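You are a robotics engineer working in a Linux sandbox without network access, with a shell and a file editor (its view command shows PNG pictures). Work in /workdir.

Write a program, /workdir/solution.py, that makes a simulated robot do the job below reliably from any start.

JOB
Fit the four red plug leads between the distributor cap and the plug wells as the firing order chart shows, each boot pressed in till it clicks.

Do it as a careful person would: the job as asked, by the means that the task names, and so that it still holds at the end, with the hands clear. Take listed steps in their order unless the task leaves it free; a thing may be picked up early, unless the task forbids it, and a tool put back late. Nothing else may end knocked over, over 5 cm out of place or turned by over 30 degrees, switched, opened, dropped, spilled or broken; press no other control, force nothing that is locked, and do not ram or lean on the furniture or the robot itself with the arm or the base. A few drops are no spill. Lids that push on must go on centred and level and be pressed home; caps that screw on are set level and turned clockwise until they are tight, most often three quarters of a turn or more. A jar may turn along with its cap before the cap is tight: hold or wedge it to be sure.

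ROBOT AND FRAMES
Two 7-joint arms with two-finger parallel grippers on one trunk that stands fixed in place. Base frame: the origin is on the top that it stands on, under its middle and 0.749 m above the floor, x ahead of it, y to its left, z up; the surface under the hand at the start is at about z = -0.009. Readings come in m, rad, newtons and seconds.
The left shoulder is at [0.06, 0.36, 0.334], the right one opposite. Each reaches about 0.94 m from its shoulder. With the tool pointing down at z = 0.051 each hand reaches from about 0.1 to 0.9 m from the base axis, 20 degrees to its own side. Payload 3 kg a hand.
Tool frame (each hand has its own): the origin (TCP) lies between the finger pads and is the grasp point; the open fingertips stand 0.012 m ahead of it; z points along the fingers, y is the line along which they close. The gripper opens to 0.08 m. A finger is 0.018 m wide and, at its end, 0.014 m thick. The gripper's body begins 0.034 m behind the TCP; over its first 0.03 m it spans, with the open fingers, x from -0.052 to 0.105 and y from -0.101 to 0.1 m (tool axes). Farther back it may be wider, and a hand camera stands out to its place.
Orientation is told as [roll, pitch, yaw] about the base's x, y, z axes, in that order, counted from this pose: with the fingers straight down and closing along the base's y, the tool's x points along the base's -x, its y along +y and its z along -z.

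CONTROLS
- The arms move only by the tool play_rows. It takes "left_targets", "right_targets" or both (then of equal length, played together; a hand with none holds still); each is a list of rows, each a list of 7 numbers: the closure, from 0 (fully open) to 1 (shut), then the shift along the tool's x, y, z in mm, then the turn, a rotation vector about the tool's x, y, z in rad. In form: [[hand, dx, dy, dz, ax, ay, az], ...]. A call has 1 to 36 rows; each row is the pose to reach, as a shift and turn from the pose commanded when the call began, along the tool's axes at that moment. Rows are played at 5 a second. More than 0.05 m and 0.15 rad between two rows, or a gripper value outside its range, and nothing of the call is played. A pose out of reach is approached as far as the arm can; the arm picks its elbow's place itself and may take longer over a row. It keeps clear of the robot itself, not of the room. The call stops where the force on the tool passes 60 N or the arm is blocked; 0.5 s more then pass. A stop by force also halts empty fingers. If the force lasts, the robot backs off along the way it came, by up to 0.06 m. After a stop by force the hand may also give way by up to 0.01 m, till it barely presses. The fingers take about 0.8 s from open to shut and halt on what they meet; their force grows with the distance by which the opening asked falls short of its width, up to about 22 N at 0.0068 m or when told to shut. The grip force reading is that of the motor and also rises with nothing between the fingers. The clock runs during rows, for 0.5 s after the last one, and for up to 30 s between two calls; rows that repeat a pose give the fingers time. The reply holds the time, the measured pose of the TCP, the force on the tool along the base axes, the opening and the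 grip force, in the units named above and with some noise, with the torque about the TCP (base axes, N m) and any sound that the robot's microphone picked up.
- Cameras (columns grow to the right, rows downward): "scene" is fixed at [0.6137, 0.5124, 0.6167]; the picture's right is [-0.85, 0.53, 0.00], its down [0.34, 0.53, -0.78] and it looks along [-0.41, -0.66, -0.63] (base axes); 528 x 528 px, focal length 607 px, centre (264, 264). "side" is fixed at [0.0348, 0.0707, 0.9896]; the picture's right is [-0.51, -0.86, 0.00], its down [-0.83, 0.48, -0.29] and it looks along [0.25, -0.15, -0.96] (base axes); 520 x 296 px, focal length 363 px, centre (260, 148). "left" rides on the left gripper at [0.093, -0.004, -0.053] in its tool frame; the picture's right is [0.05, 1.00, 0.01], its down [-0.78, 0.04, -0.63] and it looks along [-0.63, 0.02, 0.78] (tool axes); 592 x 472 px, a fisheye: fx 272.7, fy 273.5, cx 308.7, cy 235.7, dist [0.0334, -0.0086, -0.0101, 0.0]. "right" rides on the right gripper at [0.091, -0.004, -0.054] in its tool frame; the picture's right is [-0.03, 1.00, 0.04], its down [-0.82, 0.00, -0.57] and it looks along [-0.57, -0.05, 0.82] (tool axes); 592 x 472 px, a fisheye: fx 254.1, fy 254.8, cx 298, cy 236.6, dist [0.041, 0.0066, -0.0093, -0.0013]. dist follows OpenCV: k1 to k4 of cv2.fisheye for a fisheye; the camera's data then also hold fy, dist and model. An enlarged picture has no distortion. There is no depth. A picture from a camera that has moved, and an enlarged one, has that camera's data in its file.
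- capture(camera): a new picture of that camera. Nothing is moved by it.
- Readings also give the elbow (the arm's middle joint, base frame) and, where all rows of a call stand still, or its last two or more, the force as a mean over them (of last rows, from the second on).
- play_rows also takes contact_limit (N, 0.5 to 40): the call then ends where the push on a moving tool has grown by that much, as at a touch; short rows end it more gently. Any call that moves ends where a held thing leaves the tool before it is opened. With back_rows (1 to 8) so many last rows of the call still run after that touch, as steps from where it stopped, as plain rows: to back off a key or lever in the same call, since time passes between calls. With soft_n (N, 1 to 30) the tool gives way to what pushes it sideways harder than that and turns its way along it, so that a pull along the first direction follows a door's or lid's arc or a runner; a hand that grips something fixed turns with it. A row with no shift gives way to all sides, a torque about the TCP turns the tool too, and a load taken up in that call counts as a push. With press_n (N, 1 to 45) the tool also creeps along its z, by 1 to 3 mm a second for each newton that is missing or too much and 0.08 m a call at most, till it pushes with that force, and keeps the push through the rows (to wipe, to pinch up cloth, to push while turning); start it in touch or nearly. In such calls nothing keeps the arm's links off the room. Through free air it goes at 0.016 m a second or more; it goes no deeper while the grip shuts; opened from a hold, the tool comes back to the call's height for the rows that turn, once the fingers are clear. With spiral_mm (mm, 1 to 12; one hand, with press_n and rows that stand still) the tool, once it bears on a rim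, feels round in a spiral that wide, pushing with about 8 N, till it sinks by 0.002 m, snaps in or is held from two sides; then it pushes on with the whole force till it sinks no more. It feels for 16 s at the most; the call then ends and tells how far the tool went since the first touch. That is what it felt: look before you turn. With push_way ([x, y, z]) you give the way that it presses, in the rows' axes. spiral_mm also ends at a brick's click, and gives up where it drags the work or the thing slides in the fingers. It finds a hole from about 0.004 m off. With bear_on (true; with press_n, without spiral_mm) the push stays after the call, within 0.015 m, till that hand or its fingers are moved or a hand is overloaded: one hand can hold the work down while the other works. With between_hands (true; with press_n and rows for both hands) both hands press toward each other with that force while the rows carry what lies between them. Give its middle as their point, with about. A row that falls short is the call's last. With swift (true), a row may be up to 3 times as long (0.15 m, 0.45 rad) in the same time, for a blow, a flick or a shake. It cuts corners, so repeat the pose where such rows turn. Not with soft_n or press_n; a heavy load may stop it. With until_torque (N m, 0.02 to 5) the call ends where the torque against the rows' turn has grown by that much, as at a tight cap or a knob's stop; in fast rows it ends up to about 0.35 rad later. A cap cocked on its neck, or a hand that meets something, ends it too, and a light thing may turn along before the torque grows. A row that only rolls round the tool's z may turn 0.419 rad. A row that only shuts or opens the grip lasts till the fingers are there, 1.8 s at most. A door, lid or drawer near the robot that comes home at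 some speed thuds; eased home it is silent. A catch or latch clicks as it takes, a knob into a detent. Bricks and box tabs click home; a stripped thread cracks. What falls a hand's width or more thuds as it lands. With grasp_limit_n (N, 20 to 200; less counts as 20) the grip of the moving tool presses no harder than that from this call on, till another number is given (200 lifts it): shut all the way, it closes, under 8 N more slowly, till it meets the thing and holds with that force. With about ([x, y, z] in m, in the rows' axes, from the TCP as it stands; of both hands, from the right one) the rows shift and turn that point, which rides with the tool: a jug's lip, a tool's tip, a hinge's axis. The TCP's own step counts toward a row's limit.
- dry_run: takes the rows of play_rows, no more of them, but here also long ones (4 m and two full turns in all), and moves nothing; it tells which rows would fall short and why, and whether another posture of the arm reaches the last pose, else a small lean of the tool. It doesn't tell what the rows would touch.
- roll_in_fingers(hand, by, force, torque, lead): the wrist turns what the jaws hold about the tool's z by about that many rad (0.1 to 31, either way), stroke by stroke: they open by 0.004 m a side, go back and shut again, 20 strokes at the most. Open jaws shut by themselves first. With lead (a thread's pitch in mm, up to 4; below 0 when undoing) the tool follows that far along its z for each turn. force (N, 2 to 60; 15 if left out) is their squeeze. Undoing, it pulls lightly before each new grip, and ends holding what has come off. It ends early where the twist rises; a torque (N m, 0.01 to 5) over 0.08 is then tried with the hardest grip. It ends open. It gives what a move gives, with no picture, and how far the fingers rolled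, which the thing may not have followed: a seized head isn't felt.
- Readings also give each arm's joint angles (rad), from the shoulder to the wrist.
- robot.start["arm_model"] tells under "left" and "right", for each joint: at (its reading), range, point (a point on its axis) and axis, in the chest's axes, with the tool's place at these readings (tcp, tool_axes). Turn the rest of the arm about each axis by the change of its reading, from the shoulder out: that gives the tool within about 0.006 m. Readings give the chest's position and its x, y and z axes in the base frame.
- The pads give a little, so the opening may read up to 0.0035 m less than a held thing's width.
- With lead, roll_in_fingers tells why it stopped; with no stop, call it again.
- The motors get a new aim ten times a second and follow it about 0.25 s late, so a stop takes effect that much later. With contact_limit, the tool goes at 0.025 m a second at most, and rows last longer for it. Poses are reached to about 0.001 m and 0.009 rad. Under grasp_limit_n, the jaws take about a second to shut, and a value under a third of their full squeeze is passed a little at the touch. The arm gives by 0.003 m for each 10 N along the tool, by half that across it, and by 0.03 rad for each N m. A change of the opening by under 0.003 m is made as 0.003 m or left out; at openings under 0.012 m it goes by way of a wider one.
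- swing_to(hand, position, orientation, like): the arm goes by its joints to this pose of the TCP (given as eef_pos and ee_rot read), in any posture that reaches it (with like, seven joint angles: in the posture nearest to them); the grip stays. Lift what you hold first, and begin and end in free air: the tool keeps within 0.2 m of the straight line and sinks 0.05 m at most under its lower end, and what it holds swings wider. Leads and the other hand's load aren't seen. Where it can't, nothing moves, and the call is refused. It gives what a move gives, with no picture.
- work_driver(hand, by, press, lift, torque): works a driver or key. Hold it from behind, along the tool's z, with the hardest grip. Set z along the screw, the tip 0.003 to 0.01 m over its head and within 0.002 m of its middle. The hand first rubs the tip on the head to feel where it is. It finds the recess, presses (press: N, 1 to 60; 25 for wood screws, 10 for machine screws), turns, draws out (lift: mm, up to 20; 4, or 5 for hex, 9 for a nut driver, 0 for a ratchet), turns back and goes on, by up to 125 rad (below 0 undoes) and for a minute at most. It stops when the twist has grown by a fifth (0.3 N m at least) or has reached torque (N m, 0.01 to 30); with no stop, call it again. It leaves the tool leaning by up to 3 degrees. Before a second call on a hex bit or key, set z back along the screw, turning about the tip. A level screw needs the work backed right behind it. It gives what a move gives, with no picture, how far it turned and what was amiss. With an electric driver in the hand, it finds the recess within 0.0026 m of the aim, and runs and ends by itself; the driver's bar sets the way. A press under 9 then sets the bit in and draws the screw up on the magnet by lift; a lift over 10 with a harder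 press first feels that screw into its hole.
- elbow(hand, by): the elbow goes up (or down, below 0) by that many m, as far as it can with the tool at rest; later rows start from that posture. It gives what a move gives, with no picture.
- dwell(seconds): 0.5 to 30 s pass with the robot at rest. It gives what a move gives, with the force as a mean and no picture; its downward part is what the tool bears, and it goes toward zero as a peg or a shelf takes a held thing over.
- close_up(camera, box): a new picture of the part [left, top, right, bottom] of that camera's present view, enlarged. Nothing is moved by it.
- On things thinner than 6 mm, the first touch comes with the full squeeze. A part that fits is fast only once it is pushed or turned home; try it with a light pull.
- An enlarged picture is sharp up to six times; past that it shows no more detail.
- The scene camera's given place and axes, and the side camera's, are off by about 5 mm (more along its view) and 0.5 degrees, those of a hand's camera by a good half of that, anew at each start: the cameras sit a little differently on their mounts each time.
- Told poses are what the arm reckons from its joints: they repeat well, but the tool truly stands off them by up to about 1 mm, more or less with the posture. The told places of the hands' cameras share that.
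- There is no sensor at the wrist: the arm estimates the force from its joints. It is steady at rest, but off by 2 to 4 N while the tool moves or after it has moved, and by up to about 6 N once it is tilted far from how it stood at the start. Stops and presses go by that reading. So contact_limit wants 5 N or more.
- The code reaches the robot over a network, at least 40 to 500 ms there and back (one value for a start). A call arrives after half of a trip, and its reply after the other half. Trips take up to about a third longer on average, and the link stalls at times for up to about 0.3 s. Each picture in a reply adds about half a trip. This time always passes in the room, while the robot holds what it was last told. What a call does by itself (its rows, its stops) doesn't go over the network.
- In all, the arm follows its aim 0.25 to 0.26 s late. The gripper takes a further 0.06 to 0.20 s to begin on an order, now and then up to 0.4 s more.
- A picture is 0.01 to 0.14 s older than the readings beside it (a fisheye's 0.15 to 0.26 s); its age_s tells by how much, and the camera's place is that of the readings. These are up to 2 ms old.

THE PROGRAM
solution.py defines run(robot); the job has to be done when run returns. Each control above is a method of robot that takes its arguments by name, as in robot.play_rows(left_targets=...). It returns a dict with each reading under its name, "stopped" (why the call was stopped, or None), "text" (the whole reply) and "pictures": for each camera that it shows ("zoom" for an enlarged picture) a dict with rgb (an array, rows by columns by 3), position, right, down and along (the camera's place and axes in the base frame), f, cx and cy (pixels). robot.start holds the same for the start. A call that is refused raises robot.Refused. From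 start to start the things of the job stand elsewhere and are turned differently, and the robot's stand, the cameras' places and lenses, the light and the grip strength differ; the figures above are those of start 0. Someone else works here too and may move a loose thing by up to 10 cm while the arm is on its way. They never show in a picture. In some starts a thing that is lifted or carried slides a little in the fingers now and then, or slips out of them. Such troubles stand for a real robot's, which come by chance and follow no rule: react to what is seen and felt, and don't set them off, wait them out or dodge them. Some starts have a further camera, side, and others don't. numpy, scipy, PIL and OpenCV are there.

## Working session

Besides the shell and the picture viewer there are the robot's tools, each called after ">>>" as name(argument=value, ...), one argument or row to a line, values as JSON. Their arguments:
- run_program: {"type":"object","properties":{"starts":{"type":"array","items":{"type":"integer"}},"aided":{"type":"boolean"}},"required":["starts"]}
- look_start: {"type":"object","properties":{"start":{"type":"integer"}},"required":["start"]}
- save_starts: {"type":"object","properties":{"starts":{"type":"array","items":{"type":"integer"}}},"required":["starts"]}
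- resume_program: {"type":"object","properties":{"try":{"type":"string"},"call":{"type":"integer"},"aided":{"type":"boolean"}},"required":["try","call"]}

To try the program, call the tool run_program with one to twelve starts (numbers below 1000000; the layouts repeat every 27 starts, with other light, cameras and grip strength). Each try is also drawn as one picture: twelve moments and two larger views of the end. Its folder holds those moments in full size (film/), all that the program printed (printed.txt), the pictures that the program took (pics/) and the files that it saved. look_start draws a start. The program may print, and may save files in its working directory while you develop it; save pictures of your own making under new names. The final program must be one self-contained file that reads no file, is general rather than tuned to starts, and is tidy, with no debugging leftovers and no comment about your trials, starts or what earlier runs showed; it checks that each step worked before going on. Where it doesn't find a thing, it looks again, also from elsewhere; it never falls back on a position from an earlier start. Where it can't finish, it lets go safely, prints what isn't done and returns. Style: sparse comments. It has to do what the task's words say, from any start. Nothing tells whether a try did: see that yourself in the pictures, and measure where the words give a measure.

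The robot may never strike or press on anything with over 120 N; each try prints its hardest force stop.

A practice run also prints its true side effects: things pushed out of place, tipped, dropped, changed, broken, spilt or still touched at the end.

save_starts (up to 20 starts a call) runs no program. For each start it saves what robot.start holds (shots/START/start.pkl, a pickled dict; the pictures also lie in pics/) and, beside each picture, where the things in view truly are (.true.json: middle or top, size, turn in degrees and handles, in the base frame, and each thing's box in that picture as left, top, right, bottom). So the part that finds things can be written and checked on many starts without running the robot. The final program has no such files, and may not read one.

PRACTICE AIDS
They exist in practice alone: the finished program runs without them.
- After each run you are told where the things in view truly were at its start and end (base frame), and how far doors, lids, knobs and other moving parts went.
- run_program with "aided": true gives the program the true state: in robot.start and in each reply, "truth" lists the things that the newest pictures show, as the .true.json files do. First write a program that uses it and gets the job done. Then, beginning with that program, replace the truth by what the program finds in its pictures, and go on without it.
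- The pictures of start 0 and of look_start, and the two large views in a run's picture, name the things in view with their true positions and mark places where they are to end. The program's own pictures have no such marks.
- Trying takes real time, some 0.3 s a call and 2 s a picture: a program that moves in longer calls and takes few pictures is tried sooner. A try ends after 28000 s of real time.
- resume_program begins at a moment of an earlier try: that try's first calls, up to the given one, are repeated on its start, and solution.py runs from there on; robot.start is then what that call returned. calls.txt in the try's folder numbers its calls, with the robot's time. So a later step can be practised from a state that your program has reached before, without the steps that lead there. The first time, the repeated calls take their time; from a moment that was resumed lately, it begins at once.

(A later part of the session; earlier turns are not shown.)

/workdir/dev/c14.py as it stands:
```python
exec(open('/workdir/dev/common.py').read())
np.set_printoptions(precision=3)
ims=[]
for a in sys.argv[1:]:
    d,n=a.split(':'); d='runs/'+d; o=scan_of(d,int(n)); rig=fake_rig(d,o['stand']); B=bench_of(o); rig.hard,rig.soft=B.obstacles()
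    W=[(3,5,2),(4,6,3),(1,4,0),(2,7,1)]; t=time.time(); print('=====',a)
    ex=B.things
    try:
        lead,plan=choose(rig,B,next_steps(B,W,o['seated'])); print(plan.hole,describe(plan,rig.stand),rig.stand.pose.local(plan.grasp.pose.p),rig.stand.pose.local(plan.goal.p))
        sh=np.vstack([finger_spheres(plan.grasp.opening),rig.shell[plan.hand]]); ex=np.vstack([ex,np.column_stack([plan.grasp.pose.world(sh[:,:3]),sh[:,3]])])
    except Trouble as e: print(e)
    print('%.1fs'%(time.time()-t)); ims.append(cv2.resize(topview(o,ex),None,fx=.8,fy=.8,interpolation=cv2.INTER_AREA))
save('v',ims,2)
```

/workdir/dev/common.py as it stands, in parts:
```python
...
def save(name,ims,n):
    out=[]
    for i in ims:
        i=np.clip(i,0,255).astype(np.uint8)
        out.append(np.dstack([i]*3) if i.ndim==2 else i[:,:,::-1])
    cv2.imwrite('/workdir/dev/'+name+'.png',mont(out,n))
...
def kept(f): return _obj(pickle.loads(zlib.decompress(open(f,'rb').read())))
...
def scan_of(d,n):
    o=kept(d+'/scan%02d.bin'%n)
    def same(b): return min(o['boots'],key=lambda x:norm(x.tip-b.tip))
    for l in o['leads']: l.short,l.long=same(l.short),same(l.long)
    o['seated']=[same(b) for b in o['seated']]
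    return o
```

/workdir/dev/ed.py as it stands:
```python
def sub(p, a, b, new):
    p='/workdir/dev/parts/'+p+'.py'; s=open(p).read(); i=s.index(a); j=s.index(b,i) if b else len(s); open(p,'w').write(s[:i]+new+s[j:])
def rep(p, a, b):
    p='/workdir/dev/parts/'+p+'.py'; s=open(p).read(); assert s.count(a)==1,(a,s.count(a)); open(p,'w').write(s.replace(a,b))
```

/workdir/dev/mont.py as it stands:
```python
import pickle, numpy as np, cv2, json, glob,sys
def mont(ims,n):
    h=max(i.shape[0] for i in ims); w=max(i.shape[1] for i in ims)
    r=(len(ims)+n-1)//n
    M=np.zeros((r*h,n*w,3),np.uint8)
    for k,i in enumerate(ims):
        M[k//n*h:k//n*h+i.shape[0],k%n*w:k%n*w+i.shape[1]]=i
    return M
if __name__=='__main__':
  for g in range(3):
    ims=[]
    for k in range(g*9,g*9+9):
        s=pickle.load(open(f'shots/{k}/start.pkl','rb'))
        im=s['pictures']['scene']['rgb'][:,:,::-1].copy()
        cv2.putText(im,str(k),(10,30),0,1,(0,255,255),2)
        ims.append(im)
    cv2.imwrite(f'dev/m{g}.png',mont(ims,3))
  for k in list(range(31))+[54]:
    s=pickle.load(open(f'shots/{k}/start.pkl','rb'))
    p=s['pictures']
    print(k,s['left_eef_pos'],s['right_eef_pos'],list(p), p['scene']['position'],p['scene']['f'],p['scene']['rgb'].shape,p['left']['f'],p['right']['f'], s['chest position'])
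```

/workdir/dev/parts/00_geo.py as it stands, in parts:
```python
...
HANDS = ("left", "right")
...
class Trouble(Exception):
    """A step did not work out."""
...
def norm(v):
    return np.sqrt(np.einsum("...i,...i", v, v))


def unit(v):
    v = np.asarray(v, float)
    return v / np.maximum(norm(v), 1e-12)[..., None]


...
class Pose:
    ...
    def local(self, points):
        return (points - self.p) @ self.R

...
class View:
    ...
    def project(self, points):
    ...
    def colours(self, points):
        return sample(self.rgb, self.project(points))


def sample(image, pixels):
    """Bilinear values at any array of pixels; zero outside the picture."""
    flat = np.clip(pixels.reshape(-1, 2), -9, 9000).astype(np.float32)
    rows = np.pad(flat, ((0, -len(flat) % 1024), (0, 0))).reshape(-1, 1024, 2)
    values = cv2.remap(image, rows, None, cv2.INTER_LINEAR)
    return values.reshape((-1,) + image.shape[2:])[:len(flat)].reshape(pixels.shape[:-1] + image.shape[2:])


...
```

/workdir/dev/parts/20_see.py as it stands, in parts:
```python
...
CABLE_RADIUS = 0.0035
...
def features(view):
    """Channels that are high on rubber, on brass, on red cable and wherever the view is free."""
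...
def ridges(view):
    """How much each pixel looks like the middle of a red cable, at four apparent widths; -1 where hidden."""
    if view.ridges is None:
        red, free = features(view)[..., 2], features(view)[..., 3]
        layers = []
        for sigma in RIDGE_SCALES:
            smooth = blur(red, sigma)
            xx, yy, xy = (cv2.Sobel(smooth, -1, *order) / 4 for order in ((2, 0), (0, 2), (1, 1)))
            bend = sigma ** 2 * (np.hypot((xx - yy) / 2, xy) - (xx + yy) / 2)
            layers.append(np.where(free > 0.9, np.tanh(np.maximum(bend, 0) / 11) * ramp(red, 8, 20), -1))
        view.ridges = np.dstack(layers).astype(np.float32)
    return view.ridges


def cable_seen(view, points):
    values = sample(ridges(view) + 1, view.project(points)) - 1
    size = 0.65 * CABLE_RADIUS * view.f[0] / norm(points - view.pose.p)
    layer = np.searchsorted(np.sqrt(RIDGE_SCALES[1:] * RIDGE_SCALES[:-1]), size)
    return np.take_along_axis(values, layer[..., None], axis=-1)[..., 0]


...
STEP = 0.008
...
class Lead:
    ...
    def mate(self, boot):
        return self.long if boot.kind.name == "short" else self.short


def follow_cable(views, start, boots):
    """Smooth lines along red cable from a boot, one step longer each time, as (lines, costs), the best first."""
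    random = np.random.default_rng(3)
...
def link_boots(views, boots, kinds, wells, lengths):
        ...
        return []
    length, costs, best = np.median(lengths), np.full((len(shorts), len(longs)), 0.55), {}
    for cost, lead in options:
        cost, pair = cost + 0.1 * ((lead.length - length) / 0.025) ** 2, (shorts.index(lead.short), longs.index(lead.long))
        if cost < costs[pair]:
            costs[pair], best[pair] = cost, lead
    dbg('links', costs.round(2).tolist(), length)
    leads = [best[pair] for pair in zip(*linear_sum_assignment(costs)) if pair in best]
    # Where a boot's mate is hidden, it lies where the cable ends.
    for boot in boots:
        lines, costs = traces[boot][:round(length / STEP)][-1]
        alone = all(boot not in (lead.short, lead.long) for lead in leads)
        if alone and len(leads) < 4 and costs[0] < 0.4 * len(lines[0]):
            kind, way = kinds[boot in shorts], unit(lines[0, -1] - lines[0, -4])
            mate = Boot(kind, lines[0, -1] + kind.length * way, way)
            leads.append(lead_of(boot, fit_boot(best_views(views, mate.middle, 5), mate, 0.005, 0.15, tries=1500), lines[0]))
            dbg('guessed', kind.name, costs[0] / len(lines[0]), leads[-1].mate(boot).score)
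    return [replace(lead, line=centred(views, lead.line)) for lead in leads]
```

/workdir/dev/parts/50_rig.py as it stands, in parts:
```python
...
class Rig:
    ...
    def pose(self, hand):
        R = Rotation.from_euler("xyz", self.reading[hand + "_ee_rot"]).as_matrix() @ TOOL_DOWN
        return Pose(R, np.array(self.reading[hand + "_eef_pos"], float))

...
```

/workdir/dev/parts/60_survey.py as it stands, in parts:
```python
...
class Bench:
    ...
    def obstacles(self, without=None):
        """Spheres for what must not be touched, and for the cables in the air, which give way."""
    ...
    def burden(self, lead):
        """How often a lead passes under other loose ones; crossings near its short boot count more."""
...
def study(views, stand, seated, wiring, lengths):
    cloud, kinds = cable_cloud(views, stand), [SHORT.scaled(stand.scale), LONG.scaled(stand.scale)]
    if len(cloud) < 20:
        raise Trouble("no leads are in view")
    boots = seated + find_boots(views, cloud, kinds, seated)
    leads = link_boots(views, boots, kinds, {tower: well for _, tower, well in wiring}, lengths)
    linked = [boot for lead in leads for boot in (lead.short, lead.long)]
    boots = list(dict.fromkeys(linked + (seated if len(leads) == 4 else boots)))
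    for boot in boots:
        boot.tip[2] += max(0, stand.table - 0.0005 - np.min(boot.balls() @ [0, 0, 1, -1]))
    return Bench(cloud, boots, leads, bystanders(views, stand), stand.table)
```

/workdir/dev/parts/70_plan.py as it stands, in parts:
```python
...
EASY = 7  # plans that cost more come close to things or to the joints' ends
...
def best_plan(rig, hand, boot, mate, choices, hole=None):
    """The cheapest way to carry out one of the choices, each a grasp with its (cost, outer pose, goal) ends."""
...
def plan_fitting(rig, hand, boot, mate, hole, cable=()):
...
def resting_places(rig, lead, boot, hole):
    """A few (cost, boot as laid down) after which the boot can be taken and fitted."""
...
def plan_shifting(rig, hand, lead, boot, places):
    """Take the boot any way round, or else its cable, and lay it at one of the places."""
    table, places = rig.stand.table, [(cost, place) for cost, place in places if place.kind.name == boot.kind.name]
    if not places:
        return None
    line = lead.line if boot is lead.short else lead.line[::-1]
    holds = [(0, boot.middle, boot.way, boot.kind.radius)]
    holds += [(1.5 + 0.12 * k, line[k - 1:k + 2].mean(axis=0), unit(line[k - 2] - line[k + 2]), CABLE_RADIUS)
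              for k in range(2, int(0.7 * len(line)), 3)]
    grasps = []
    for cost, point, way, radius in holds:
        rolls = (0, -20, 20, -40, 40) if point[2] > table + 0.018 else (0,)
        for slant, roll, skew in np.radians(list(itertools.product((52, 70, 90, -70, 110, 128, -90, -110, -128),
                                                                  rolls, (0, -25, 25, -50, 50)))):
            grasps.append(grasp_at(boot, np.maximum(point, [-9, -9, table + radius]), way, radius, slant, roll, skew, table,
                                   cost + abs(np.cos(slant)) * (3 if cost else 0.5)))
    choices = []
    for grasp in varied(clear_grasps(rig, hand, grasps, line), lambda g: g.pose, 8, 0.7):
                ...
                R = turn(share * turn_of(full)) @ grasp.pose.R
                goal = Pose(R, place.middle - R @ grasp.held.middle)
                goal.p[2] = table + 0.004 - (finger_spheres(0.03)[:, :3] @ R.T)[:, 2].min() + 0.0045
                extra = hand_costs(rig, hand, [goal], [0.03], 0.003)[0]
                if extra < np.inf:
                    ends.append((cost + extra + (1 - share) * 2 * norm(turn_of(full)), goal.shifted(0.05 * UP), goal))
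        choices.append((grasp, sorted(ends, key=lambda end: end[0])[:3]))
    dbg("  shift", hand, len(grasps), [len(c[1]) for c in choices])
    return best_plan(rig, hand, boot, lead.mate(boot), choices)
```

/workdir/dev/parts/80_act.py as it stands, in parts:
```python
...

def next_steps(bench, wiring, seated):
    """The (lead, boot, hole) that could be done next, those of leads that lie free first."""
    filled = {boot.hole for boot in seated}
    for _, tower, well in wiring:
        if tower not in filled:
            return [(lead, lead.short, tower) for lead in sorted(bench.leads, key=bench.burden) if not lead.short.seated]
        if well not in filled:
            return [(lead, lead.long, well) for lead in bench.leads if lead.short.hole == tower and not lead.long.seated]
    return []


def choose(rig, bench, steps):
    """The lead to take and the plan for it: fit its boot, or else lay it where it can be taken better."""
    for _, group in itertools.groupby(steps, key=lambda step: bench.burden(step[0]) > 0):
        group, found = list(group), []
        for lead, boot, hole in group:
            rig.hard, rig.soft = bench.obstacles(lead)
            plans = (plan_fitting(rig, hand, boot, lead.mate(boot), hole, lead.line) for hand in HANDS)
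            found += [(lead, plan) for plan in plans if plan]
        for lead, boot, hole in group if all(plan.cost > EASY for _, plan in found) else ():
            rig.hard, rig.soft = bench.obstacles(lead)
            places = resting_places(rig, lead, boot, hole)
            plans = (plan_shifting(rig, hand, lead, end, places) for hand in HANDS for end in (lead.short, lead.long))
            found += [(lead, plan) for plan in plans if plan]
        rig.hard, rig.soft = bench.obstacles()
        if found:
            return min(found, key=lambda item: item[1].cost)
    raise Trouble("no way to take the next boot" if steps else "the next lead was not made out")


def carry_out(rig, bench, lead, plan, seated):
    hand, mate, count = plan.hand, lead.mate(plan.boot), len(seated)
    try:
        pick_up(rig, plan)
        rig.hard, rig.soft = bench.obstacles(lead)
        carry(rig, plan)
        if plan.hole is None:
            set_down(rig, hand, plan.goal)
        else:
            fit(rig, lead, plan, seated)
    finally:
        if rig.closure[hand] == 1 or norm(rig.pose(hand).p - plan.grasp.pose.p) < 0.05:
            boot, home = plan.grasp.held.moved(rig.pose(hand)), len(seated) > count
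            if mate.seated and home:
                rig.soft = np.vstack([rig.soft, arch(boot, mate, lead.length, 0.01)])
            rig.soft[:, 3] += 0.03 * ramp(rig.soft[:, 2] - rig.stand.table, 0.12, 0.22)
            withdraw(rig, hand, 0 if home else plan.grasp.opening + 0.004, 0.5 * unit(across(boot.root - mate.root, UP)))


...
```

View /workdir/dev/v.png

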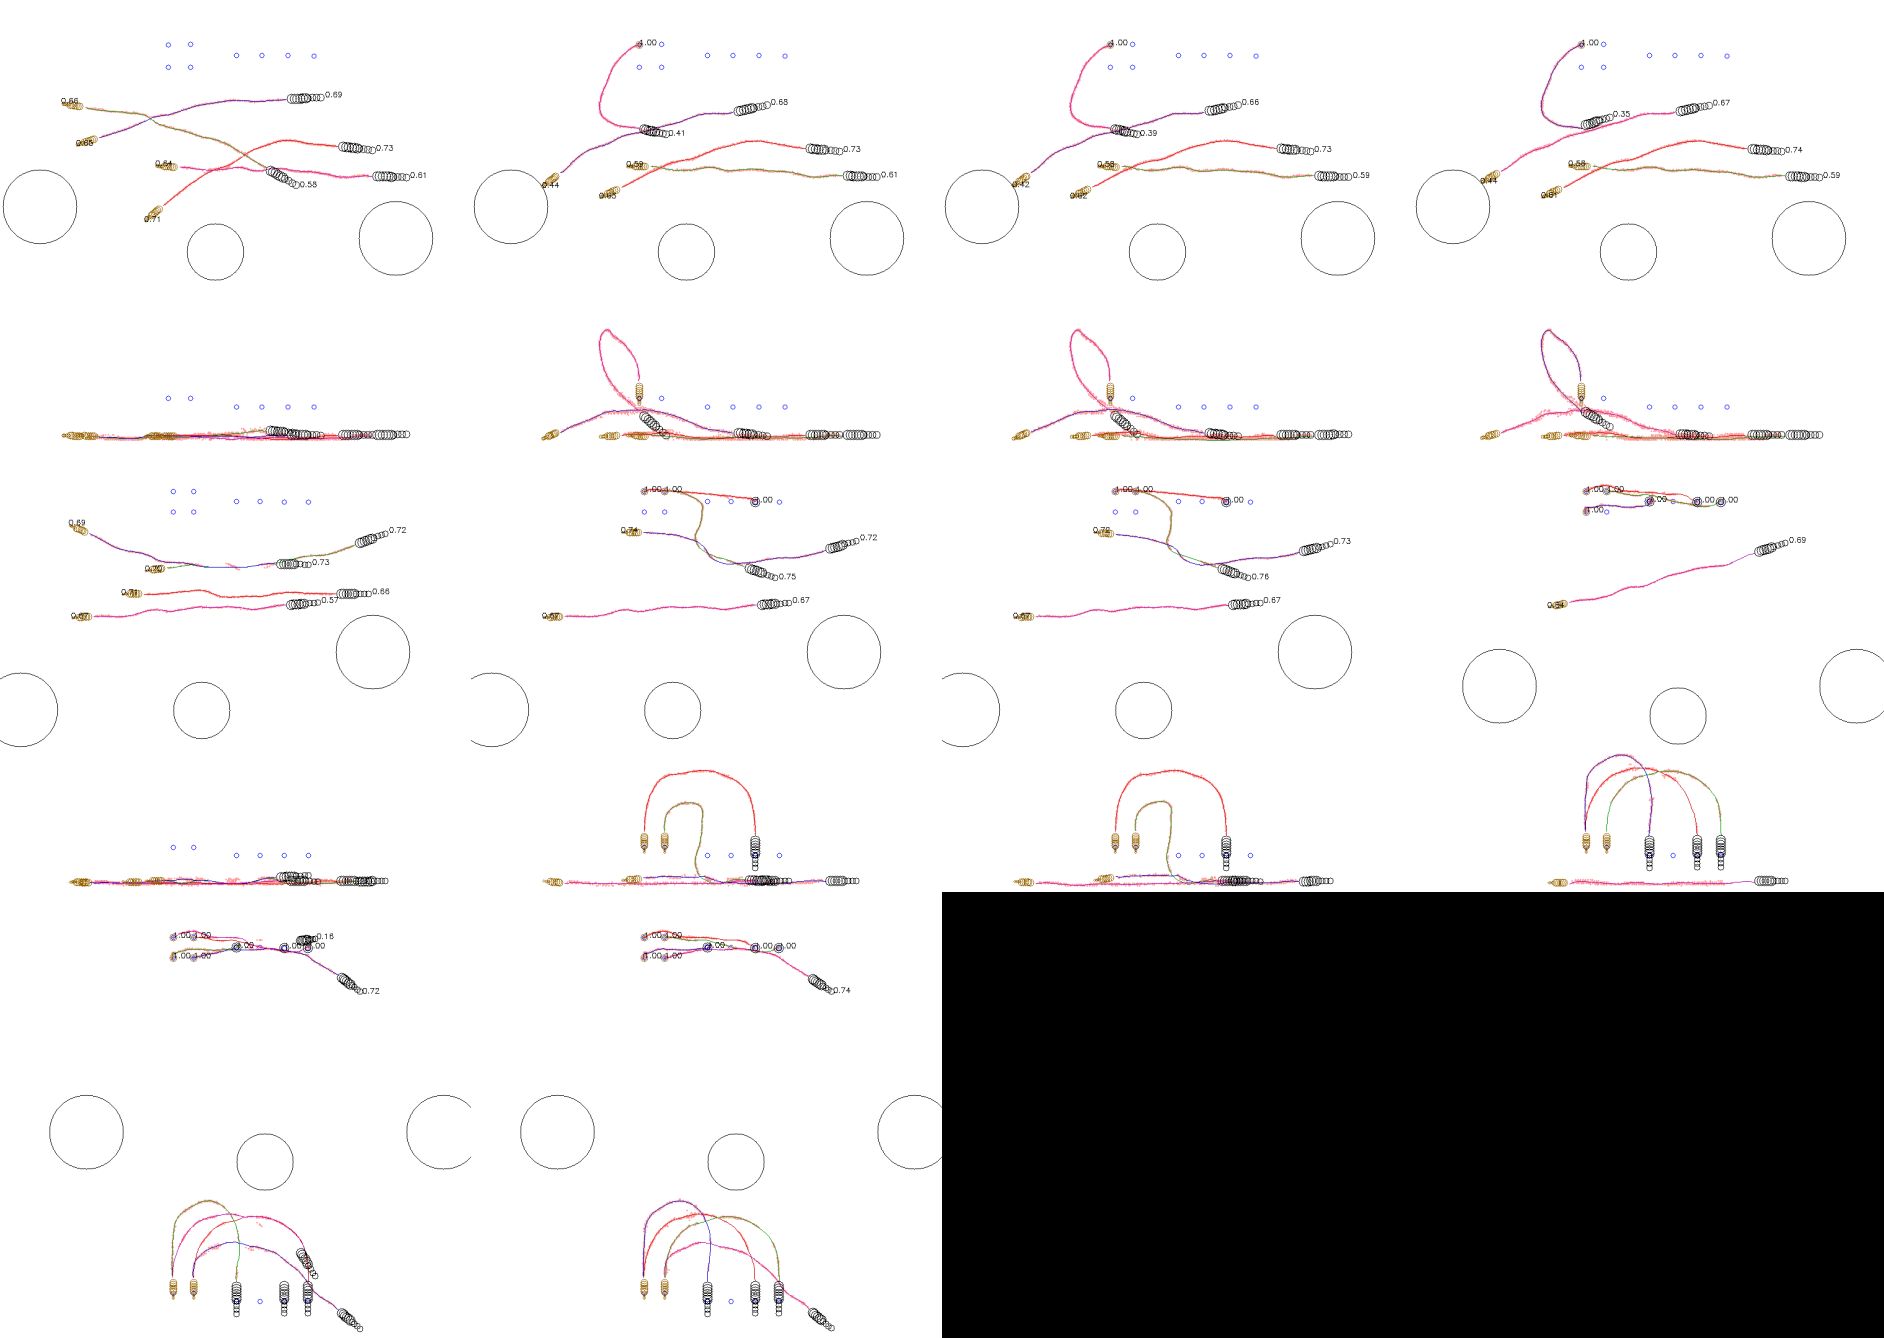

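```bash
cd /workdir && cat > /tmp/e.py <<'E'
exec(open('dev/ed.py').read())
sub('20_see','    # Where a boot',"            kind, way",'''    # Where a boot's mate is hidden, it lies where the cable ends.
    filled = [boot.hole for boot in boots if boot.seated]
    for boot in (boot for boot in boots if not boot.seated or wells.get(boot.hole, boot.hole) not in filled):
        lines, costs = traces[boot][:round(length / STEP)][-1]
        if len(leads) < 4 and costs[0] < 0.4 * len(lines[0]) and not any(lead.has(boot) for lead in leads):
''')
rep('20_see','''        return self.long if boot.kind.name == "short" else self.short
''','''        return self.long if boot.kind.name == "short" else self.short

    def has(self, boot):
        return any(norm(end.middle - boot.middle) < 0.013 for end in (self.short, self.long))
''')
rep('60_survey','''    linked = [boot for lead in leads for boot in (lead.short, lead.long)]
    boots = list(dict.fromkeys(linked + (seated if len(leads) == 4 else boots)))
''','''    boots = [boot for boot in (boots if len(leads) < 4 else seated) if not any(lead.has(boot) for lead in leads)]
    boots += [boot for lead in leads for boot in (lead.short, lead.long)]
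''')
E
python3 /tmp/e.py; cat > dev/d6.py <<'E'
exec(open('/workdir/dev/common.py').read())
d,n,*k=sys.argv[1].split(':'); o=scan_of('runs/'+d,int(n)); ims=[]
for j in k:
    v=o['views'][int(j)]; print(v.camera); ims+=[v.rgb[60:480,120:720],(ridges(v)[60:480,120:720,:3]+.3)*200]
save('v',ims,2)
E
python3 dev/d6.py 017_start19:8:1:4
```

```text
left
right
```

View /workdir/dev/v.png

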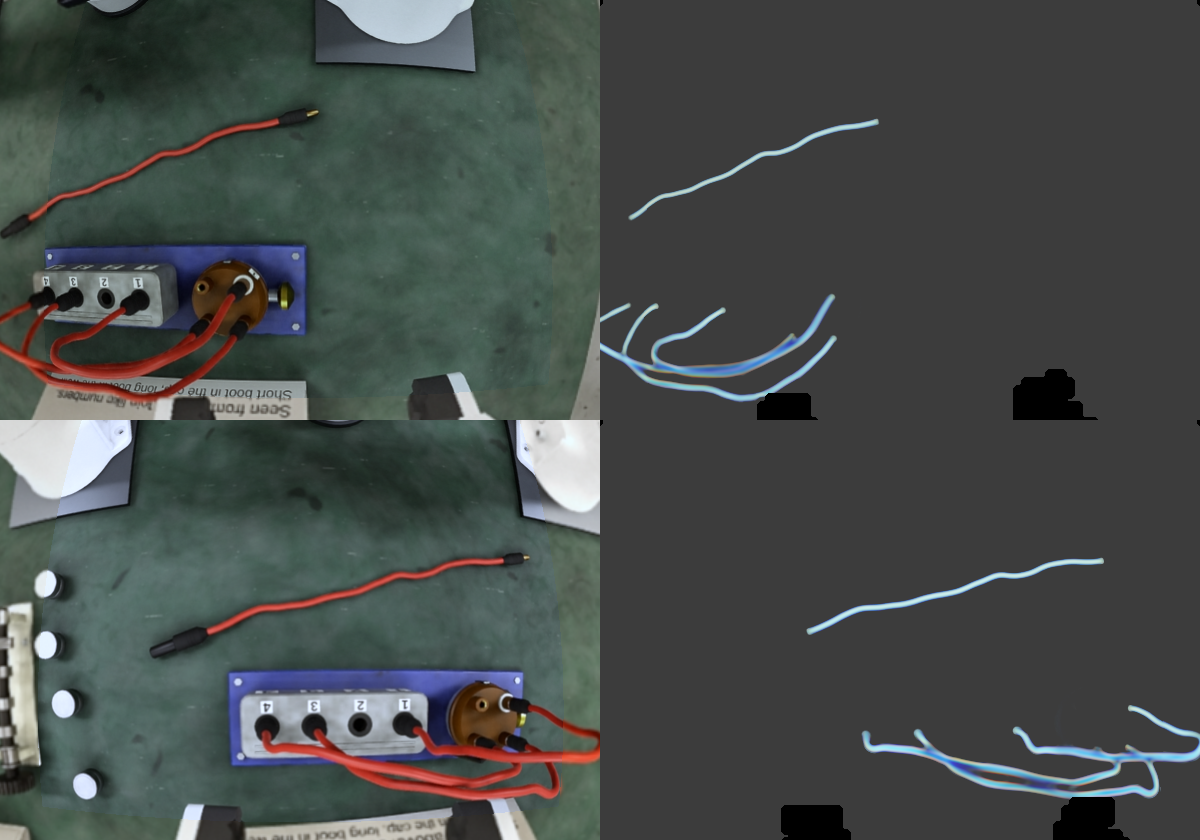

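```bash
cd /workdir && cat > /tmp/t.py <<'E'
exec(open('/workdir/dev/common.py').read())
def dbg(*a):pass
o=scan_of('runs/017_start19',8);W=[(3,5,2),(4,6,3),(1,4,0),(2,7,1)]
B=study(o['views'],o['stand'],o['seated'],W,[.393]*8)
l=B.leads[-1].line[::4]
for v in o['views']:
    print(v.camera,v.pose.p.round(2),cable_seen(v,l).round(1),sample(features(v),v.project(l))[:,2].round()[::3],v.colours(l[-1]).round())
E
python3 /tmp/t.py
```

```text
left [0.16 0.27 0.46] [0.6 0.7 0.6 0.4 0.7 0.5 0.4 0.7 0.6 0.7 0.7 0.3 0.5] [29. 26. 25. 27. 24.] [164.  76.  60.]
left [0.31 0.28 0.46] [0.  0.6 0.6 0.6 0.6 0.6 0.6 0.6 0.6 0.6 0.6 0.6 0.5] [ 2. 30. 27. 25. 27.] [180.  84.  66.]
left [0.44 0.28 0.46] [0.2 0.6 0.6 0.7 0.6 0.7 0.7 0.6 0.6 0.6 0.7 0.7 0.5] [14. 32. 29. 27. 23.] [142.  60.  47.]
right [ 0.2  -0.09  0.46] [0.6 0.7 0.7 0.7 0.7 0.6 0.7 0.7 0.6 0.7 0.7 0.6 0.7] [32. 35. 35. 34. 33.] [204.  86.  79.]
right [ 0.36 -0.07  0.46] [0.5 0.7 0.7 0.7 0.7 0.7 0.7 0.7 0.6 0.7 0.7 0.6 0.6] [28. 33. 36. 36. 35.] [214.  90.  82.]
right [ 0.51 -0.06  0.46] [0.1 0.6 0.6 0.4 0.6 0.5 0.4 0.6 0.5 0.6 0.6 0.3 0.3] [12. 25. 25. 29. 24.] [134.  50.  43.]
```

```bash
cd /workdir && cat > /tmp/t.py <<'E'
exec(open('/workdir/dev/common.py').read())
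for d in sorted(glob.glob('runs/01[347]_*')):
    o=kept(d+'/scan00.bin'); print(d[14:],[int(np.percentile(features(v)[...,2],99.7)) for v in o['views']],end='; ')
E
python3 /tmp/t.py
```

```text
108 [40, 38, 35, 38, 39, 34]; 110 [49, 45, 43, 40, 43, 38]; 112 [43, 43, 36, 38, 39, 36]; 113 [38, 40, 36, 43, 48, 45]; 114 [50, 45, 43, 41, 40, 36]; 115 [36, 33, 32, 39, 39, 36]; 116 [44, 43, 39, 45, 48, 42]; 119 [42, 38, 35, 42, 42, 41]; 120 [37, 38, 36, 44, 45, 44]; 121 [49, 49, 45, 40, 43, 42]; 122 [50, 45, 45, 43, 44, 40]; 123 [44, 45, 41, 37, 37, 36]; 1 [47, 46, 44, 50, 54, 50]; 10 [51, 50, 47, 48, 50, 47]; 21 [39, 37, 34, 41, 36, 38]; 22 [40, 41, 36, 36, 38, 34]; 17 [45, 42, 36, 45, 43, 42]; 18 [44, 47, 44, 36, 37, 37]; 19 [33, 34, 30, 27, 29, 27]; 20 [42, 40, 38, 41, 43, 38]; 23 [46, 48, 45, 55, 55, 52]; 24 [52, 50, 46, 48, 45, 40]; 25 [35, 34, 29, 47, 48, 44]; 26 [32, 30, 30, 31, 32, 32]; 
```

```bash
cd /workdir && cat > /tmp/e.py <<'E'
exec(open('dev/ed.py').read())
rep('20_see','''        layers = []
''','''        red, layers = red * 46 / max(np.percentile(red, 99.7), 20), []
''')
rep('70_plan','''    holds = [(0, boot.middle, boot.way, boot.kind.radius)]
    holds += [(1.5 + 0.12 * k, line[k - 1:k + 2].mean(axis=0), unit(line[k - 2] - line[k + 2]), CABLE_RADIUS)
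              for k in range(2, int(0.7 * len(line)), 3)]
''','''    holds = [(cost, end.middle, end.way, end.kind.radius) for cost, end in ((0, boot), (6, mate))
             if end.score > 0.3 and not end.seated]
    holds += [(1.5 + 0.12 * k, line[k - 1:k + 2].mean(axis=0), unit(line[k - 2] - line[k + 2]), CABLE_RADIUS)
              for k in range(2, len(line) - (15 if mate.seated else 2), 3)]
''')
rep('70_plan','''    line = lead.line if boot is lead.short else lead.line[::-1]
''','''    mate, line = lead.mate(boot), lead.line if boot is lead.short else lead.line[::-1]
''')
rep('70_plan','''    return best_plan(rig, hand, boot, lead.mate(boot), choices)''','''    return best_plan(rig, hand, boot, mate, choices)''')
rep('70_plan','''or else its cable, and''','''or else the rest of its lead, and''')
sub('80_act','def next_steps','def carry_out','''def next_steps(bench, wiring, seated):
    """The (lead, boot, hole) that could be done next."""
    filled = {boot.hole for boot in seated}
    for _, tower, well in wiring:
        if tower not in filled:
            return [(lead, lead.short, tower) for lead in bench.leads
                    if not lead.short.seated and lead.long.hole == (well if well in filled else None)]
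        if well not in filled:
            return [(lead, lead.long, well) for lead in bench.leads if lead.short.hole == tower and not lead.long.seated]
    return []


def choose(rig, bench, steps):
    """The lead to take and the plan for it: fit its boot, or else lay it where it can be taken better."""
    def rank(step):
        """Leads on top come first, then those beside the stand, which the fitted ones would shut in."""
        return round(bench.burden(step[0]), 1), rig.stand.pose.local(step[1].middle)[0] < -0.12

    found = []
    for _, group in itertools.groupby(sorted(steps, key=rank), key=rank):
        group = list(group)
        for lead, boot, hole in group:
            rig.hard, rig.soft = bench.obstacles(lead)
            plans = (plan_fitting(rig, hand, boot, lead.mate(boot), hole, lead.line) for hand in HANDS if boot.score > 0.3)
            found += [(lead, plan) for plan in plans if plan]
        for lead, boot, hole in group if all(plan.cost > EASY for _, plan in found) else ():
            rig.hard, rig.soft = bench.obstacles(lead)
            places = resting_places(rig, lead, boot, hole)
            plans = (plan_shifting(rig, hand, lead, end, places) for hand in HANDS for end in (lead.short, lead.long))
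            found += [(lead, plan) for plan in plans if plan]
        if any(plan.cost < 2 * EASY for _, plan in found):
            break
    rig.hard, rig.soft = bench.obstacles()
    if not found:
        raise Trouble("no way to take the next boot" if steps else "the next lead was not made out")
    return min(found, key=lambda item: item[1].cost)


''')
E
python3 /tmp/e.py; python3 dev/c14.py 017_start20:0 017_start20:7 | grep -v "  plan" | tail -30;  python3 dev/sum.py 017_start17 017_start19 017_start24
```

```text
===== 017_start20:0
   place [-0.1    0.27   0.009] short 0.0 3.0
   place [-0.08   0.33   0.009] short 1.0 2.6
   place [-0.18   0.21   0.009] short 1.2 25.0
   place [-0.08   0.3    0.009] short 0.4 2.5
  shift left 765 [0, 0, 0, 1, 1, 0, 0]
  shift right 765 [0, 0, 0, 1, 2, 0, 0]
5 r c3.4 g0.4 sl50 ro0 sk0 az36 [-0.239  0.204  0.015] [0.017 0.137 0.105]
18.0s
===== 017_start20:7
   place [-0.18   0.21   0.009] short 0.0 3.8
   place [-0.22   0.12   0.009] short 0.3 3.5
   place [-0.24   0.18   0.009] short 0.5 3.9
  shift left 765 [2, 3, 3, 3, 2]
  shift right 765 [2, 3, 3, 3, 3]
None l c10.6 g6.0 sl90 ro0 sk-1 az-87 [-0.084 -0.296  0.013] [-0.163 -0.229  0.017]
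10.6s
== 017_start17
0) llllssss -- -- -- -- | h5 s (-17,21,0) r c3.7 g1.1 sl64 ro0 sk0 az28 #47 P27!
1) llllsss 5- -- -- -- | h2 l (-11,-14,4) l c2.3 g0.0 sl50 ro0 sk0 az57 #99 P39! ref ref
2) lllsss 52 -- -- -- | h6 s (-7,25,0) r c3.7 g1.0 sl64 ro0 sk0 az22 #159 P P P T:the boot did not click
3) lllsss 52 -- -- -- | h6 s (-13,12,0) r c4.1 g1.3 sl50 ro0 sk-28 az12 #233 H1(.25,7mm,3°) RG H1(.24,8mm,3°) RG H2(.47,4mm,0°) P27!
4) lllss 52 6- -- -- | h3 l (-21,21,4) r c3.3 g0.8 sl50 ro34 sk0 az57 #293 P33!
5) llss 52 63 -- -- | h4 s (-7,26,0) l c5.0 g1.6 sl57 ro0 sk0 az45 #347 H1(.34,0mm,6°) T:something pulled at the left hand
6) llss 52 63 -- --* | h4 s (-7,29,0) r c5.1 g2.3 sl64 ro-6 sk15 az28 #392 P33!
7) lls 52 63 4-(0.409) -- | h0 l (-8,-15,4) r c4.6 g0.5 sl50 ro11 sk-15 az6 #446 H1(.41,4mm,-2°) RG H2(.64,0mm,-7°) P H2(.27,-1mm,-11°) T:the boot cannot be brought upright over 
8) lls 52 6- 43(0.406) -- T:the next lead was not made out
9) lls 52 63 4- -- | h0 l (-9,-14,4) l c5.7 g1.4 sl64 ro0 sk0 az-17 #554 P39!
10) ls 52 63 40 -- | h- s (-29,16,0) l c9.8 g5.2 sl90 ro0 sk4 az92 #610
11) ls 52 63 40 -- | h7 s (-25,18,0) r c3.7 g1.4 sl50 ro3 sk28 az17 #651 H1(.23,5mm,0°) RG H1(.01,0mm,0°) T:the boot is not seen in the fingers
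12) ls 52 63 40 -- | h7 s (-27,20,0) r c4.1 g2.0 sl50 ro-4 sk28 az17 #690 H1(.24,5mm,0°) RG H1(.12,1mm,1°) T:the boot is not seen in the fingers
13) ls 52 63 40 -- | h7 s (-28,21,0) r c6.7 g3.6 sl64 ro-3 sk-28 az28 #730 H1(.26,5mm,0°) RG P33!
14) l 52 63 40 7- | h1 l (-15,-18,4) r c5.7 g0.3 sl50 ro20 sk0 az0 #788 H2(.28,-2mm,-15°) T:the boot cannot be brought upright over 
15) l 52 63 40 7- | h- l (-15,-18,3) l c5.1 g1.0 sl70 ro14 sk0 az-118 #838
16) l 52 63 40 7- | h1 l (-17,-21,2) r c4.3 g0.3 sl50 ro26 sk0 az6 #878 P H2(.27,-1mm,-10°) T:the boot cannot be brought upright over 
17) l 52 63 40 7- | h1 l (-17,-21,3) r c5.7 g2.1 sl50 ro20 sk-15 az6 #960 P45!
18)  52 63 40 71
cpu 304 rssMB 549
== 017_start19
0) llllssss -- -- -- -- | h5 s (-17,18,0) l c3.3 g0.5 sl50 ro0 sk0 az-57 #48 P21!
1) llllsss 5- -- -- -- | h2 l (-12,-13,3) l c2.7 g0.3 sl50 ro-21 sk0 az70 #98 P21!
2) lllsss 52 -- -- -- | h6 s (-13,21,0) r c3.4 g1.0 sl64 ro0 sk0 az28 #145 H1(.30,0mm,-6°) P14!
3) lllss 52 6- -- | h3 l (-10,-17,3) l c2.9 g0.2 sl50 ro9 sk0 az57 #194 P21!
4) llss 52 63 -- -- | h4 s (-22,24,0) r c6.4 g2.0 sl50 ro0 sk28 az28 #244 H1(.20,6mm,1°) RG H1(.22,6mm,2°) RG H2(.52,5mm,0°) P21!
5) lls 52 63 4- -- | h0 l (-14,-11,3) r c2.8 g0.0 sl50 ro0 sk0 az6 #302 P21!
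6) ls 63 40 -- | h- s (-8,15,0) r c10.6 g5.6 sl76 ro-4 sk57 az99 #355 T:the hand did not get down to the lead
7) ls 52 63 40 -- | h- s (-8,15,0) l c11.0 g6.4 sl48 ro-3 sk-56 az98 #386
8) ls 63 40 T:the next lead was not made out
9) ls 52 63 40 -- | h7 s (-20,18,0) r c4.0 g1.2 sl64 ro0 sk0 az28 #443 H2(.11,-2mm,9°) T:the boot is not seen in the fingers
10) ls 52 63 40 -- | h7 s (-24,17,0) r c3.1 g0.4 sl50 ro0 sk0 az22 #497 P14!
11) l 6-(0.497) 43(0.494) T:the next lead was not made out
12) l 63 40 7- | h1 l (-6,-22,2) r c3.8 g0.3 sl50 ro-25 sk0 az6 #567 T:the lead was lost while lifting it
13) l 53(0.446) 6-(0.496) T:the next lead was not made out
14) l 52* 63 40 7- | h1 l (-7,-22,3) l c4.4 g1.2 sl50 ro9 sk-15 az-12 #621 H2(.46,3mm,-1°) P!
15)  41(0.448) 73(0.441)
cpu 207 rssMB 539
== 017_start24
0) llllssss -- -- -- -- | h5 s (-27,15,0) r c4.2 g1.0 sl64 ro0 sk0 az28 #48 P21!
1) llllsss 5- -- -- -- | h2 l (-11,-11,4) l c2.7 g0.0 sl50 ro0 sk0 az45 #100 P33!
2) lllsss 52 -- -- -- | h6 s (-6,27,0) r c3.9 g1.0 sl64 ro0 sk0 az28 #153 P27!
3) lllss 52 6- -- -- | h3 l (-7,-18,3) l c2.4 g0.0 sl50 ro0 sk0 az57 #205 P33!
4) llss 52 63 -- -- | h4 s (-17,22,1) r c4.1 g1.3 sl50 ro7 sk-15 az28 #256 H1(.24,4mm,5°) RG H2(.46,0mm,5°) P21!
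5) lls 52 63 4- -- | h0 l (-27,17,4) r c2.6 g0.3 sl50 ro10 sk0 az12 #314 T:a move was stopped (right hand): the hel
6) lls 52 63 4- -- | h0 l (-33,20,2) r c4.3 g1.4 sl50 ro19 sk28 az6 #353 T:a pose was out of reach
7) lls 52 63 4- -- | h0 l (-33,20,3) r c6.9 g3.8 sl50 ro18 sk28 az12 #389 T:a pose was out of reach
8) lls 52 63 4- -- | h- l (-33,20,3) r c9.6 g5.3 sl77 ro-30 sk-8 az-130 #425
9) lls 52 63 4- -- | h0 l (-26,-7,1) r c3.6 g1.2 sl50 ro0 sk-28 az0 #466 H1(.18,7mm,-1°) RG H1(.07,8mm,-3°) T:the boot is not seen in the fingers
10) lls 52 63 4- -- | h0 l (-28,-8,1) r c5.6 g3.5 sl50 ro2 sk-28 az6 #504 H1(.11,3mm,-1°) T:the boot is not seen in the fingers
11) lls 52 63 4- -- | h- l (-28,-7,1) l c5.6 g2.4 sl110 ro2 sk-25 az58 #538
12) lls 52 63 4- -- | h0 l (-20,-13,0) r c3.3 g1.2 sl50 ro2 sk-28 az6 #580 H1(.25,7mm,0°) RG H1(.20,6mm,-5°) RG H2(.59,9mm,1°) P33!
13) ls 52 63 40 -- | h7 s (-13,21,0) r c68.6 g16.3 sl64 ro0 sk-15 az28 #642 H2(.48,5mm,0°) P21!
14) l 52 63 40 7- | h1 l (-12,-20,3) r c3.2 g0.2 sl50 ro0 sk0 az0 #693 P39!
15)  52 63 40 71
cpu 276 rssMB 535
```

```bash
cd /workdir && grep -nE "^(PLAN|HELD|PRESS|TROUBLE|WIDTH)|spiral|felt|sank" runs/017_start17/dbg.txt | sed -E 's/ +/ /g; s/q \[[^]]*\]//' | awk '/PLAN (2|7|16) /{p=1} /PLAN (3|9|17) /{p=0} p' | cut -c1-330
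```

```text
218:PLAN 2 h6 short [-0.078 0.259 0.008] [-0.23 0.97 -0. ] r c3.7 g1.0 sl64 ro0 sk0 az22 #159
231:WIDTH -0.002231910451156366 0.016531910451156366
233:HELD 1 0.23 tip [-1.3 -1.7 0.3] tilt [-0.9 -4.4]
244:HELD 2 0.48 tip [-0. -0.3 1.2] tilt [-0.4 -1.1]
246:#183 play_rows right 347.9 [0.3879, 0.1109, 0.1089] F [0.7, -2.5, 1.5] w 0.0143  the right tool went since the first touch: [-0.0005, 0.0006, -0.0019] stopped in row 11 (right hand): it sank and bears again, or is held from two sides; the commanded pose is now the measured one
247:PRESS0 [ 0.3 1.1 12.2]
253:HELD 2 0.40 tip [ 0. 0.3 -0.1] tilt [-0. 0.]
255:#190 play_rows right 362.9 [0.3877, 0.1106, 0.1089] F [-1.2, -2.8, 0.6] w 0.0143  the right tool went since the first touch: [-0.0004, 0.0007, -0.0018] stopped in row 11 (right hand): it sank and bears again, or is held from two sides; the commanded pose is now the measured one
256:PRESS0 [ 0.3 1. 12.3]
262:HELD 2 0.39 tip [-0.1 0.3 -0.1] tilt [0.2 0.1]
264:#197 play_rows right 378.0 [0.3883, 0.1099, 0.109] F [-1.0, -2.9, 1.1] w 0.0143  the right tool went since the first touch: [0.0004, -0.0006, -0.0008] stopped in row 11 (right hand): it sank and bears again, or is held from two sides; the commanded pose is now the measured one
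265:PRESS0 [ 0.6 -0.1 12.4]
269:TROUBLE0 the boot did not click
284:TROUBLE the boot did not click
590:PLAN 7 h0 long [-0.084 -0.153 0.042] [-0.34 -0.54 -0.77] r c4.6 g0.5 sl50 ro11 sk-15 az6 #446
603:WIDTH -0.0022067045585486313 0.02140670455854863
605:HELD 1 0.41 tip [-2.1 -2.6 4.9] tilt [-1.7 -2.5]
610:WIDTH -0.0022067045585486313 0.02140670455854863
612:HELD 1 0.31 tip [ 1.3 -3.6 1.4] tilt [ 1.4 -3.9]
623:HELD 2 0.64 tip [ 1. -4.5 -0.2] tilt [ 1.2 -7.2]
627:HELD 2 0.50 tip [ 0. -0.2 0.1] tilt [ 0. -0.3]
629:#477 play_rows right 863.3 [0.3852, 0.019, 0.1025] F [-1.9, 0.1, 1.5] w 0.019  the right tool went since the first touch: [0.0005, -0.0009, -0.0024] stopped in row 11 (right hand): it sank and bears again, or is held from two sides; the commanded pose is now the measured one
630:PRESS0 [ 0.3 -0.3 20.8]
632:PRESS 14 [-0.3 1.3 20.3] [-0.4 -0.7] [ 1. -2. 9.]
634:PRESS 21 [-0. 1.4 15.2] [-0.5 -0.8] [-2. -2. 15.]
636:PRESS 27 [ 0.2 1.2 14.2] [-0.3 -0.6] [-2. -3. 21.]
638:PRESS 33 [-0.1 1. 14. ] [-0. -1.] [ 2. -2. 30.]
640:PRESS 39 [-0. 1.4 13. ] [-0.2 -0.8] [-0. -2. 36.]
642:PRESS 45 [-0. 1.4 12.6] [-0.2 -0.8] [-0. -3. 38.]
644:PRESS 45 [ 0.1 1. 11.7] [-0.3 -0.7] [-0. -4. 41.]
646:PRESS 45 [ 0.2 1.1 11.1] [-0.2 -0.8] [ 1. -0. 40.]
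648:PRESS 45 [ 0.2 1.2 10.6] [-0.3 -0.6] [ 1. -0. 40.]
650:PRESS 45 [0.2 1.3 9.9] [-0.3 -0.5] [-0. 0. 39.]
652:PRESS 45 [0.1 1.2 9.3] [-0.1 -0.7] [ 2. -0. 41.]
654:PRESS 4 [1.3 1.2 9.3] [-0.1 0.8] [1. 4. 1.]
656:PRESS -4 [0.5 1. 9.2] [ 0.1 -0.1] [ 2. 6. -8.]
658:PRESS -10 [0.2 1.2 9.2] [-0.3 -0.5] [ 0. 1. -14.]
660:PRESS -10 [-0. 1.1 9.3] [-0.1 -0.9] [ 3. 5. -14.]
662:PRESS -16 [-0. 1.2 9.3] [-0.2 -0.9] [ -0. 1. -18.]
664:PRESS -16 [0.1 1.1 9.3] [-0.1 -0.9] [ -2. 3. -22.]
666:PRESS -22 [0.5 1.2 9.5] [-0.2 -0.3] [ -1. 3. -29.]
668:PRESS -28 [0.1 1.2 9.6] [-0.2 -0.7] [ -2. 1. -34.]
670:PRESS -34 [0.2 1.1 9.8] [-0.2 -0.7] [ -1. -0. -39.]
672:PRESS -40 [ 0.1 1.3 10.5] [-0.2 -1.1] [ 0. 4. -43.]
678:HELD 2 0.27 tip [ 0. -14.8 -1.3] tilt [ -0.3 -11.8]
679:TROUBLE0 the boot cannot be brought upright over its hole
694:TROUBLE the boot cannot be brought upright over its hole
717:TROUBLE the next lead was not made out
1176:PLAN 16 h1 long [-0.179 -0.215 0.029] [-0.27 -0.84 -0.47] r c4.3 g0.3 sl50 ro26 sk0 az6 #878
1188:WIDTH -0.0019067045585486296 0.02140670455854863
1190:HELD 1 0.41 tip [-0.3 1.1 0.3] tilt [-0.3 0.9]
1201:HELD 2 0.63 tip [-0.9 0.8 -0.3] tilt [-0.9 -0. ]
1203:#901 play_rows right 1589.1 [0.3961, -0.0311, 0.1033] F [-1.7, 1.0, 2.0] w 0.0195  the right tool went since the first touch: [-0.0005, -0.001, -0.0018] stopped in row 11 (right hand): it sank and bears again, or is held from two sides; the commanded pose is now the measured one
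1204:PRESS0 [-0.8 -1. 20.9]
1206:PRESS 14 [-0.3 0.5 17.1] [-0.3 -0.6] [ 0. -0. 5.]
1208:PRESS 21 [-0.3 0.5 14.2] [-0.3 -1. ] [-0. -3. 17.]
1210:PRESS 27 [-0.5 0.3 13.4] [-0.2 -1. ] [-2. -3. 26.]
1212:PRESS 33 [-0.7 -0.2 13.2] [ 0.3 -1.3] [-1. -2. 30.]
1214:PRESS 39 [-0.6 -0.3 12.7] [ 0.4 -1.7] [ 2. -4. 38.]
1216:PRESS 45 [-0.6 -0.3 12.4] [ 0.5 -1.7] [ 0. -4. 41.]
1218:PRESS 45 [-0.5 -0.2 12. ] [ 0.4 -1.5] [ 2. -1. 43.]
1220:PRESS 45 [-0.6 -0.2 11.3] [ 0.4 -1.5] [ 2. -0. 41.]
1222:PRESS 45 [-0.6 -0.5 10.5] [ 0.5 -1.5] [ 0. 0. 43.]
1224:PRESS 45 [-0.4 -0.3 9.9] [ 0.5 -1.5] [ 1. 0. 43.]
1226:PRESS 45 [-0.5 -0.4 9.1] [ 0.6 -1.6] [ 1. 1. 41.]
1228:PRESS 4 [ 0.9 -0.4 9. ] [0.4 0.4] [-1. 3. 1.]
1230:PRESS -4 [0.5 0.1 8.9] [-0.1 -0.3] [-1. 1. -6.]
1232:PRESS -10 [-0.3 -0.1 8.9] [ 0. -1.3] [ 4. 5. -11.]
1234:PRESS -10 [-0.4 -0.1 8.9] [ 0. -1.6] [ 0. 1. -15.]
1236:PRESS -16 [-0.4 -0.2 8.9] [ 0.1 -1.7] [ -1. 1. -19.]
1238:PRESS -16 [-0.4 -0.2 9. ] [ 0.2 -1.6] [ -1. 1. -16.]
1240:PRESS -22 [-0.3 -0.2 9. ] [ 0.2 -1.6] [ -1. 2. -25.]
1242:PRESS -28 [-0.3 -0.2 9.1] [ 0.2 -1.6] [ -0. 3. -32.]
1244:PRESS -34 [-0.4 -0.2 9.2] [ 0.1 -1.8] [ 2. 4. -37.]
1246:PRESS -40 [-0.4 -0.2 12. ] [ 0. -2.] [ -2. -1. -44.]
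1252:HELD 2 0.27 tip [ -0.5 -12.4 -1. ] tilt [ -0.1 -10.6]
1253:TROUBLE0 the boot cannot be brought upright over its hole
1268:TROUBLE the boot cannot be brought upright over its hole
```

```bash
cd /workdir && cat dev/c16.py; ls runs/017_start17 | grep -E "fail|held" | tr '\n' ' '
```

```text
exec(open('/workdir/dev/common.py').read())
ims=[]
for f in sys.argv[1:]:
    o=kept('runs/'+f+'.bin')
    vs=o[0] if ('home' in f or 'held' in f) else [o[0]] if 'pre' in f else o
    ims+=[cv2.resize(255*(v.rgb/255)**.55,(480,480),interpolation=cv2.INTER_AREA) for v in vs]
save('v',ims,2 if len(ims)<5 else 3)
fail183.bin fail190.bin fail197.bin fail498.bin fail922.bin held058.bin held068.bin held110.bin held120.bin held171.bin held181.bin held188.bin held195.bin held244.bin held248.bin held261.bin held303.bin held314.bin held356.bin held403.bin held413.bin held458.bin held462.bin held472.bin held475.bin held503.bin held564.bin held574.bin held662.bin held666.bin held701.bin held705.bin held742.bin held746.bin held756.bin held796.bin held806.bin held889.bin held899.bin held927.bin held970.bin held980.bin 
```

```bash
cd /workdir && python3 dev/c16.py 017_start17/fail183 017_start17/fail498 017_start17/fail922; for f in runs/017_*/dbg.txt; do grep -E "^(PLAN|PRESS)" $f | sed -E 's/ +/ /g;s/\[ /[/g;s/ \]/]/g' | awk '/^PLAN/{printf "\n%s ",$3} /^PRESS0/{gsub(/\]/,"",$NF); printf "| %s ",$NF} /^PRESS /{if($2>5){s=$0; sub(/^[^[]*\[/,"",s); sub(/\].*/,"",s); split(s,a," "); printf "%s%s ",a[3],($0~/snap/?"!":"")}}'; done | grep "|" | sort | awk '{printf "%s;  ",$0}'
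```

```text
h0 | 11.3 5. 0.8! ;  h0 | 11.8 2.6 0.9! ;  h0 | 12.6 12.5 11.3 -1.1! ;  h0 | 14.4 13.9 6.9 0.3! ;  h0 | 14.7 14.3 6.1 1.6! ;  h0 | 15. 14.9 13.4 8.6 1.6! ;  h0 | 20.8 20.3 15.2 14.2 14. 13. 12.6 11.7 11.1 10.6 9.9 9.3 ;  h0 | 21.2 21.2 15.3 14.5 9.9 2.3! ;  h1 | -0.6 ;  h1 | 13.9 13.8 12.8 0.2! ;  h1 | 14.8 14. 1.4! ;  h1 | 16. 16. 15.3 14. 8.4 1.4! ;  h1 | 20.9 17.1 14.2 13.4 13.2 12.7 12.4 12. 11.3 10.5 9.9 9.1 ;  h1 | 21.5 21.7 15.6 14.4 14. 8.3 1.1! ;  h1 | 28.2 | 35.2 ;  h2 | 12.2 11.8 7.3 0.8! ;  h2 | 12.4 11.9 11.2 -1.1! ;  h2 | 13.6 13.6 4.5 0.! ;  h2 | 13.8 13.4 10.3 0.1! ;  h2 | 14.3 13.8 12.7 6.7 0.1! ;  h2 | 20.4 14.8 13.7 8.9 7.8 0.7! ;  h2 | 9.6 6.3 0.1! ;  h3 | 11.1 8.8 -0.3! ;  h3 | 12.5 12.4 11.9 0.7! ;  h3 | 13.3 13. 12.2 -0.3! ;  h3 | 13.5 13.2 4.9 0.1! ;  h3 | 14.5 14.4 13.5 6.1 0.2! ;  h3 | 14.7 14.1 13.4 8.6 1.! ;  h3 | 15.1 15.1 14.2 13.5 1.6! ;  h4 | 4.5 0.8! ;  h4 | 5.7 5.7 1.6! ;  h4 | 6.1 2.3! ;  h4 | 6.1 4.9 1.8! ;  h4 | 6.3 5.9 1.7! ;  h4 | 7.7 7.7 3.4! ;  h4 | 8.7 9. 8.3 7.3 2.7! ;  h5 | 6.3 4.5 2.! ;  h5 | 6.5 1.9! ;  h5 | 6.6 6.4 1.6! ;  h5 | 6.6 6.8 2.3! ;  h5 | 7.5 6.7 2.7! ;  h5 | 7.6 7.1 2.7! ;  h5 | 8.8 8.8 8.3 4.2! ;  h5 | 8.9 7.1 5.6 4.5 1.2! ;  h6 | 12.2 | 12.3 | 12.4 ;  h6 | 2.9 0.3! ;  h6 | 5.8 5.7 4.7 0.9! ;  h6 | 6.6 6.3 2.5! ;  h6 | 6.8 6.8 5.6 1.5! ;  h6 | 7.4 3.8! ;  h6 | 9. 8.1 8. 3.1! ;  h6 | 9. 9. 7.3 3.3! ;  h7 | 5.7 5.6 1.4! ;  h7 | 6.5 3.! ;  h7 | 6.5 6.6 5.6 1.1! ;  h7 | 6.8 6.7 2.! ;  h7 | 6.8 6.7 2.4! ;  h7 | 8.6 8.5 7.9 4.1 2.6! ;  
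```

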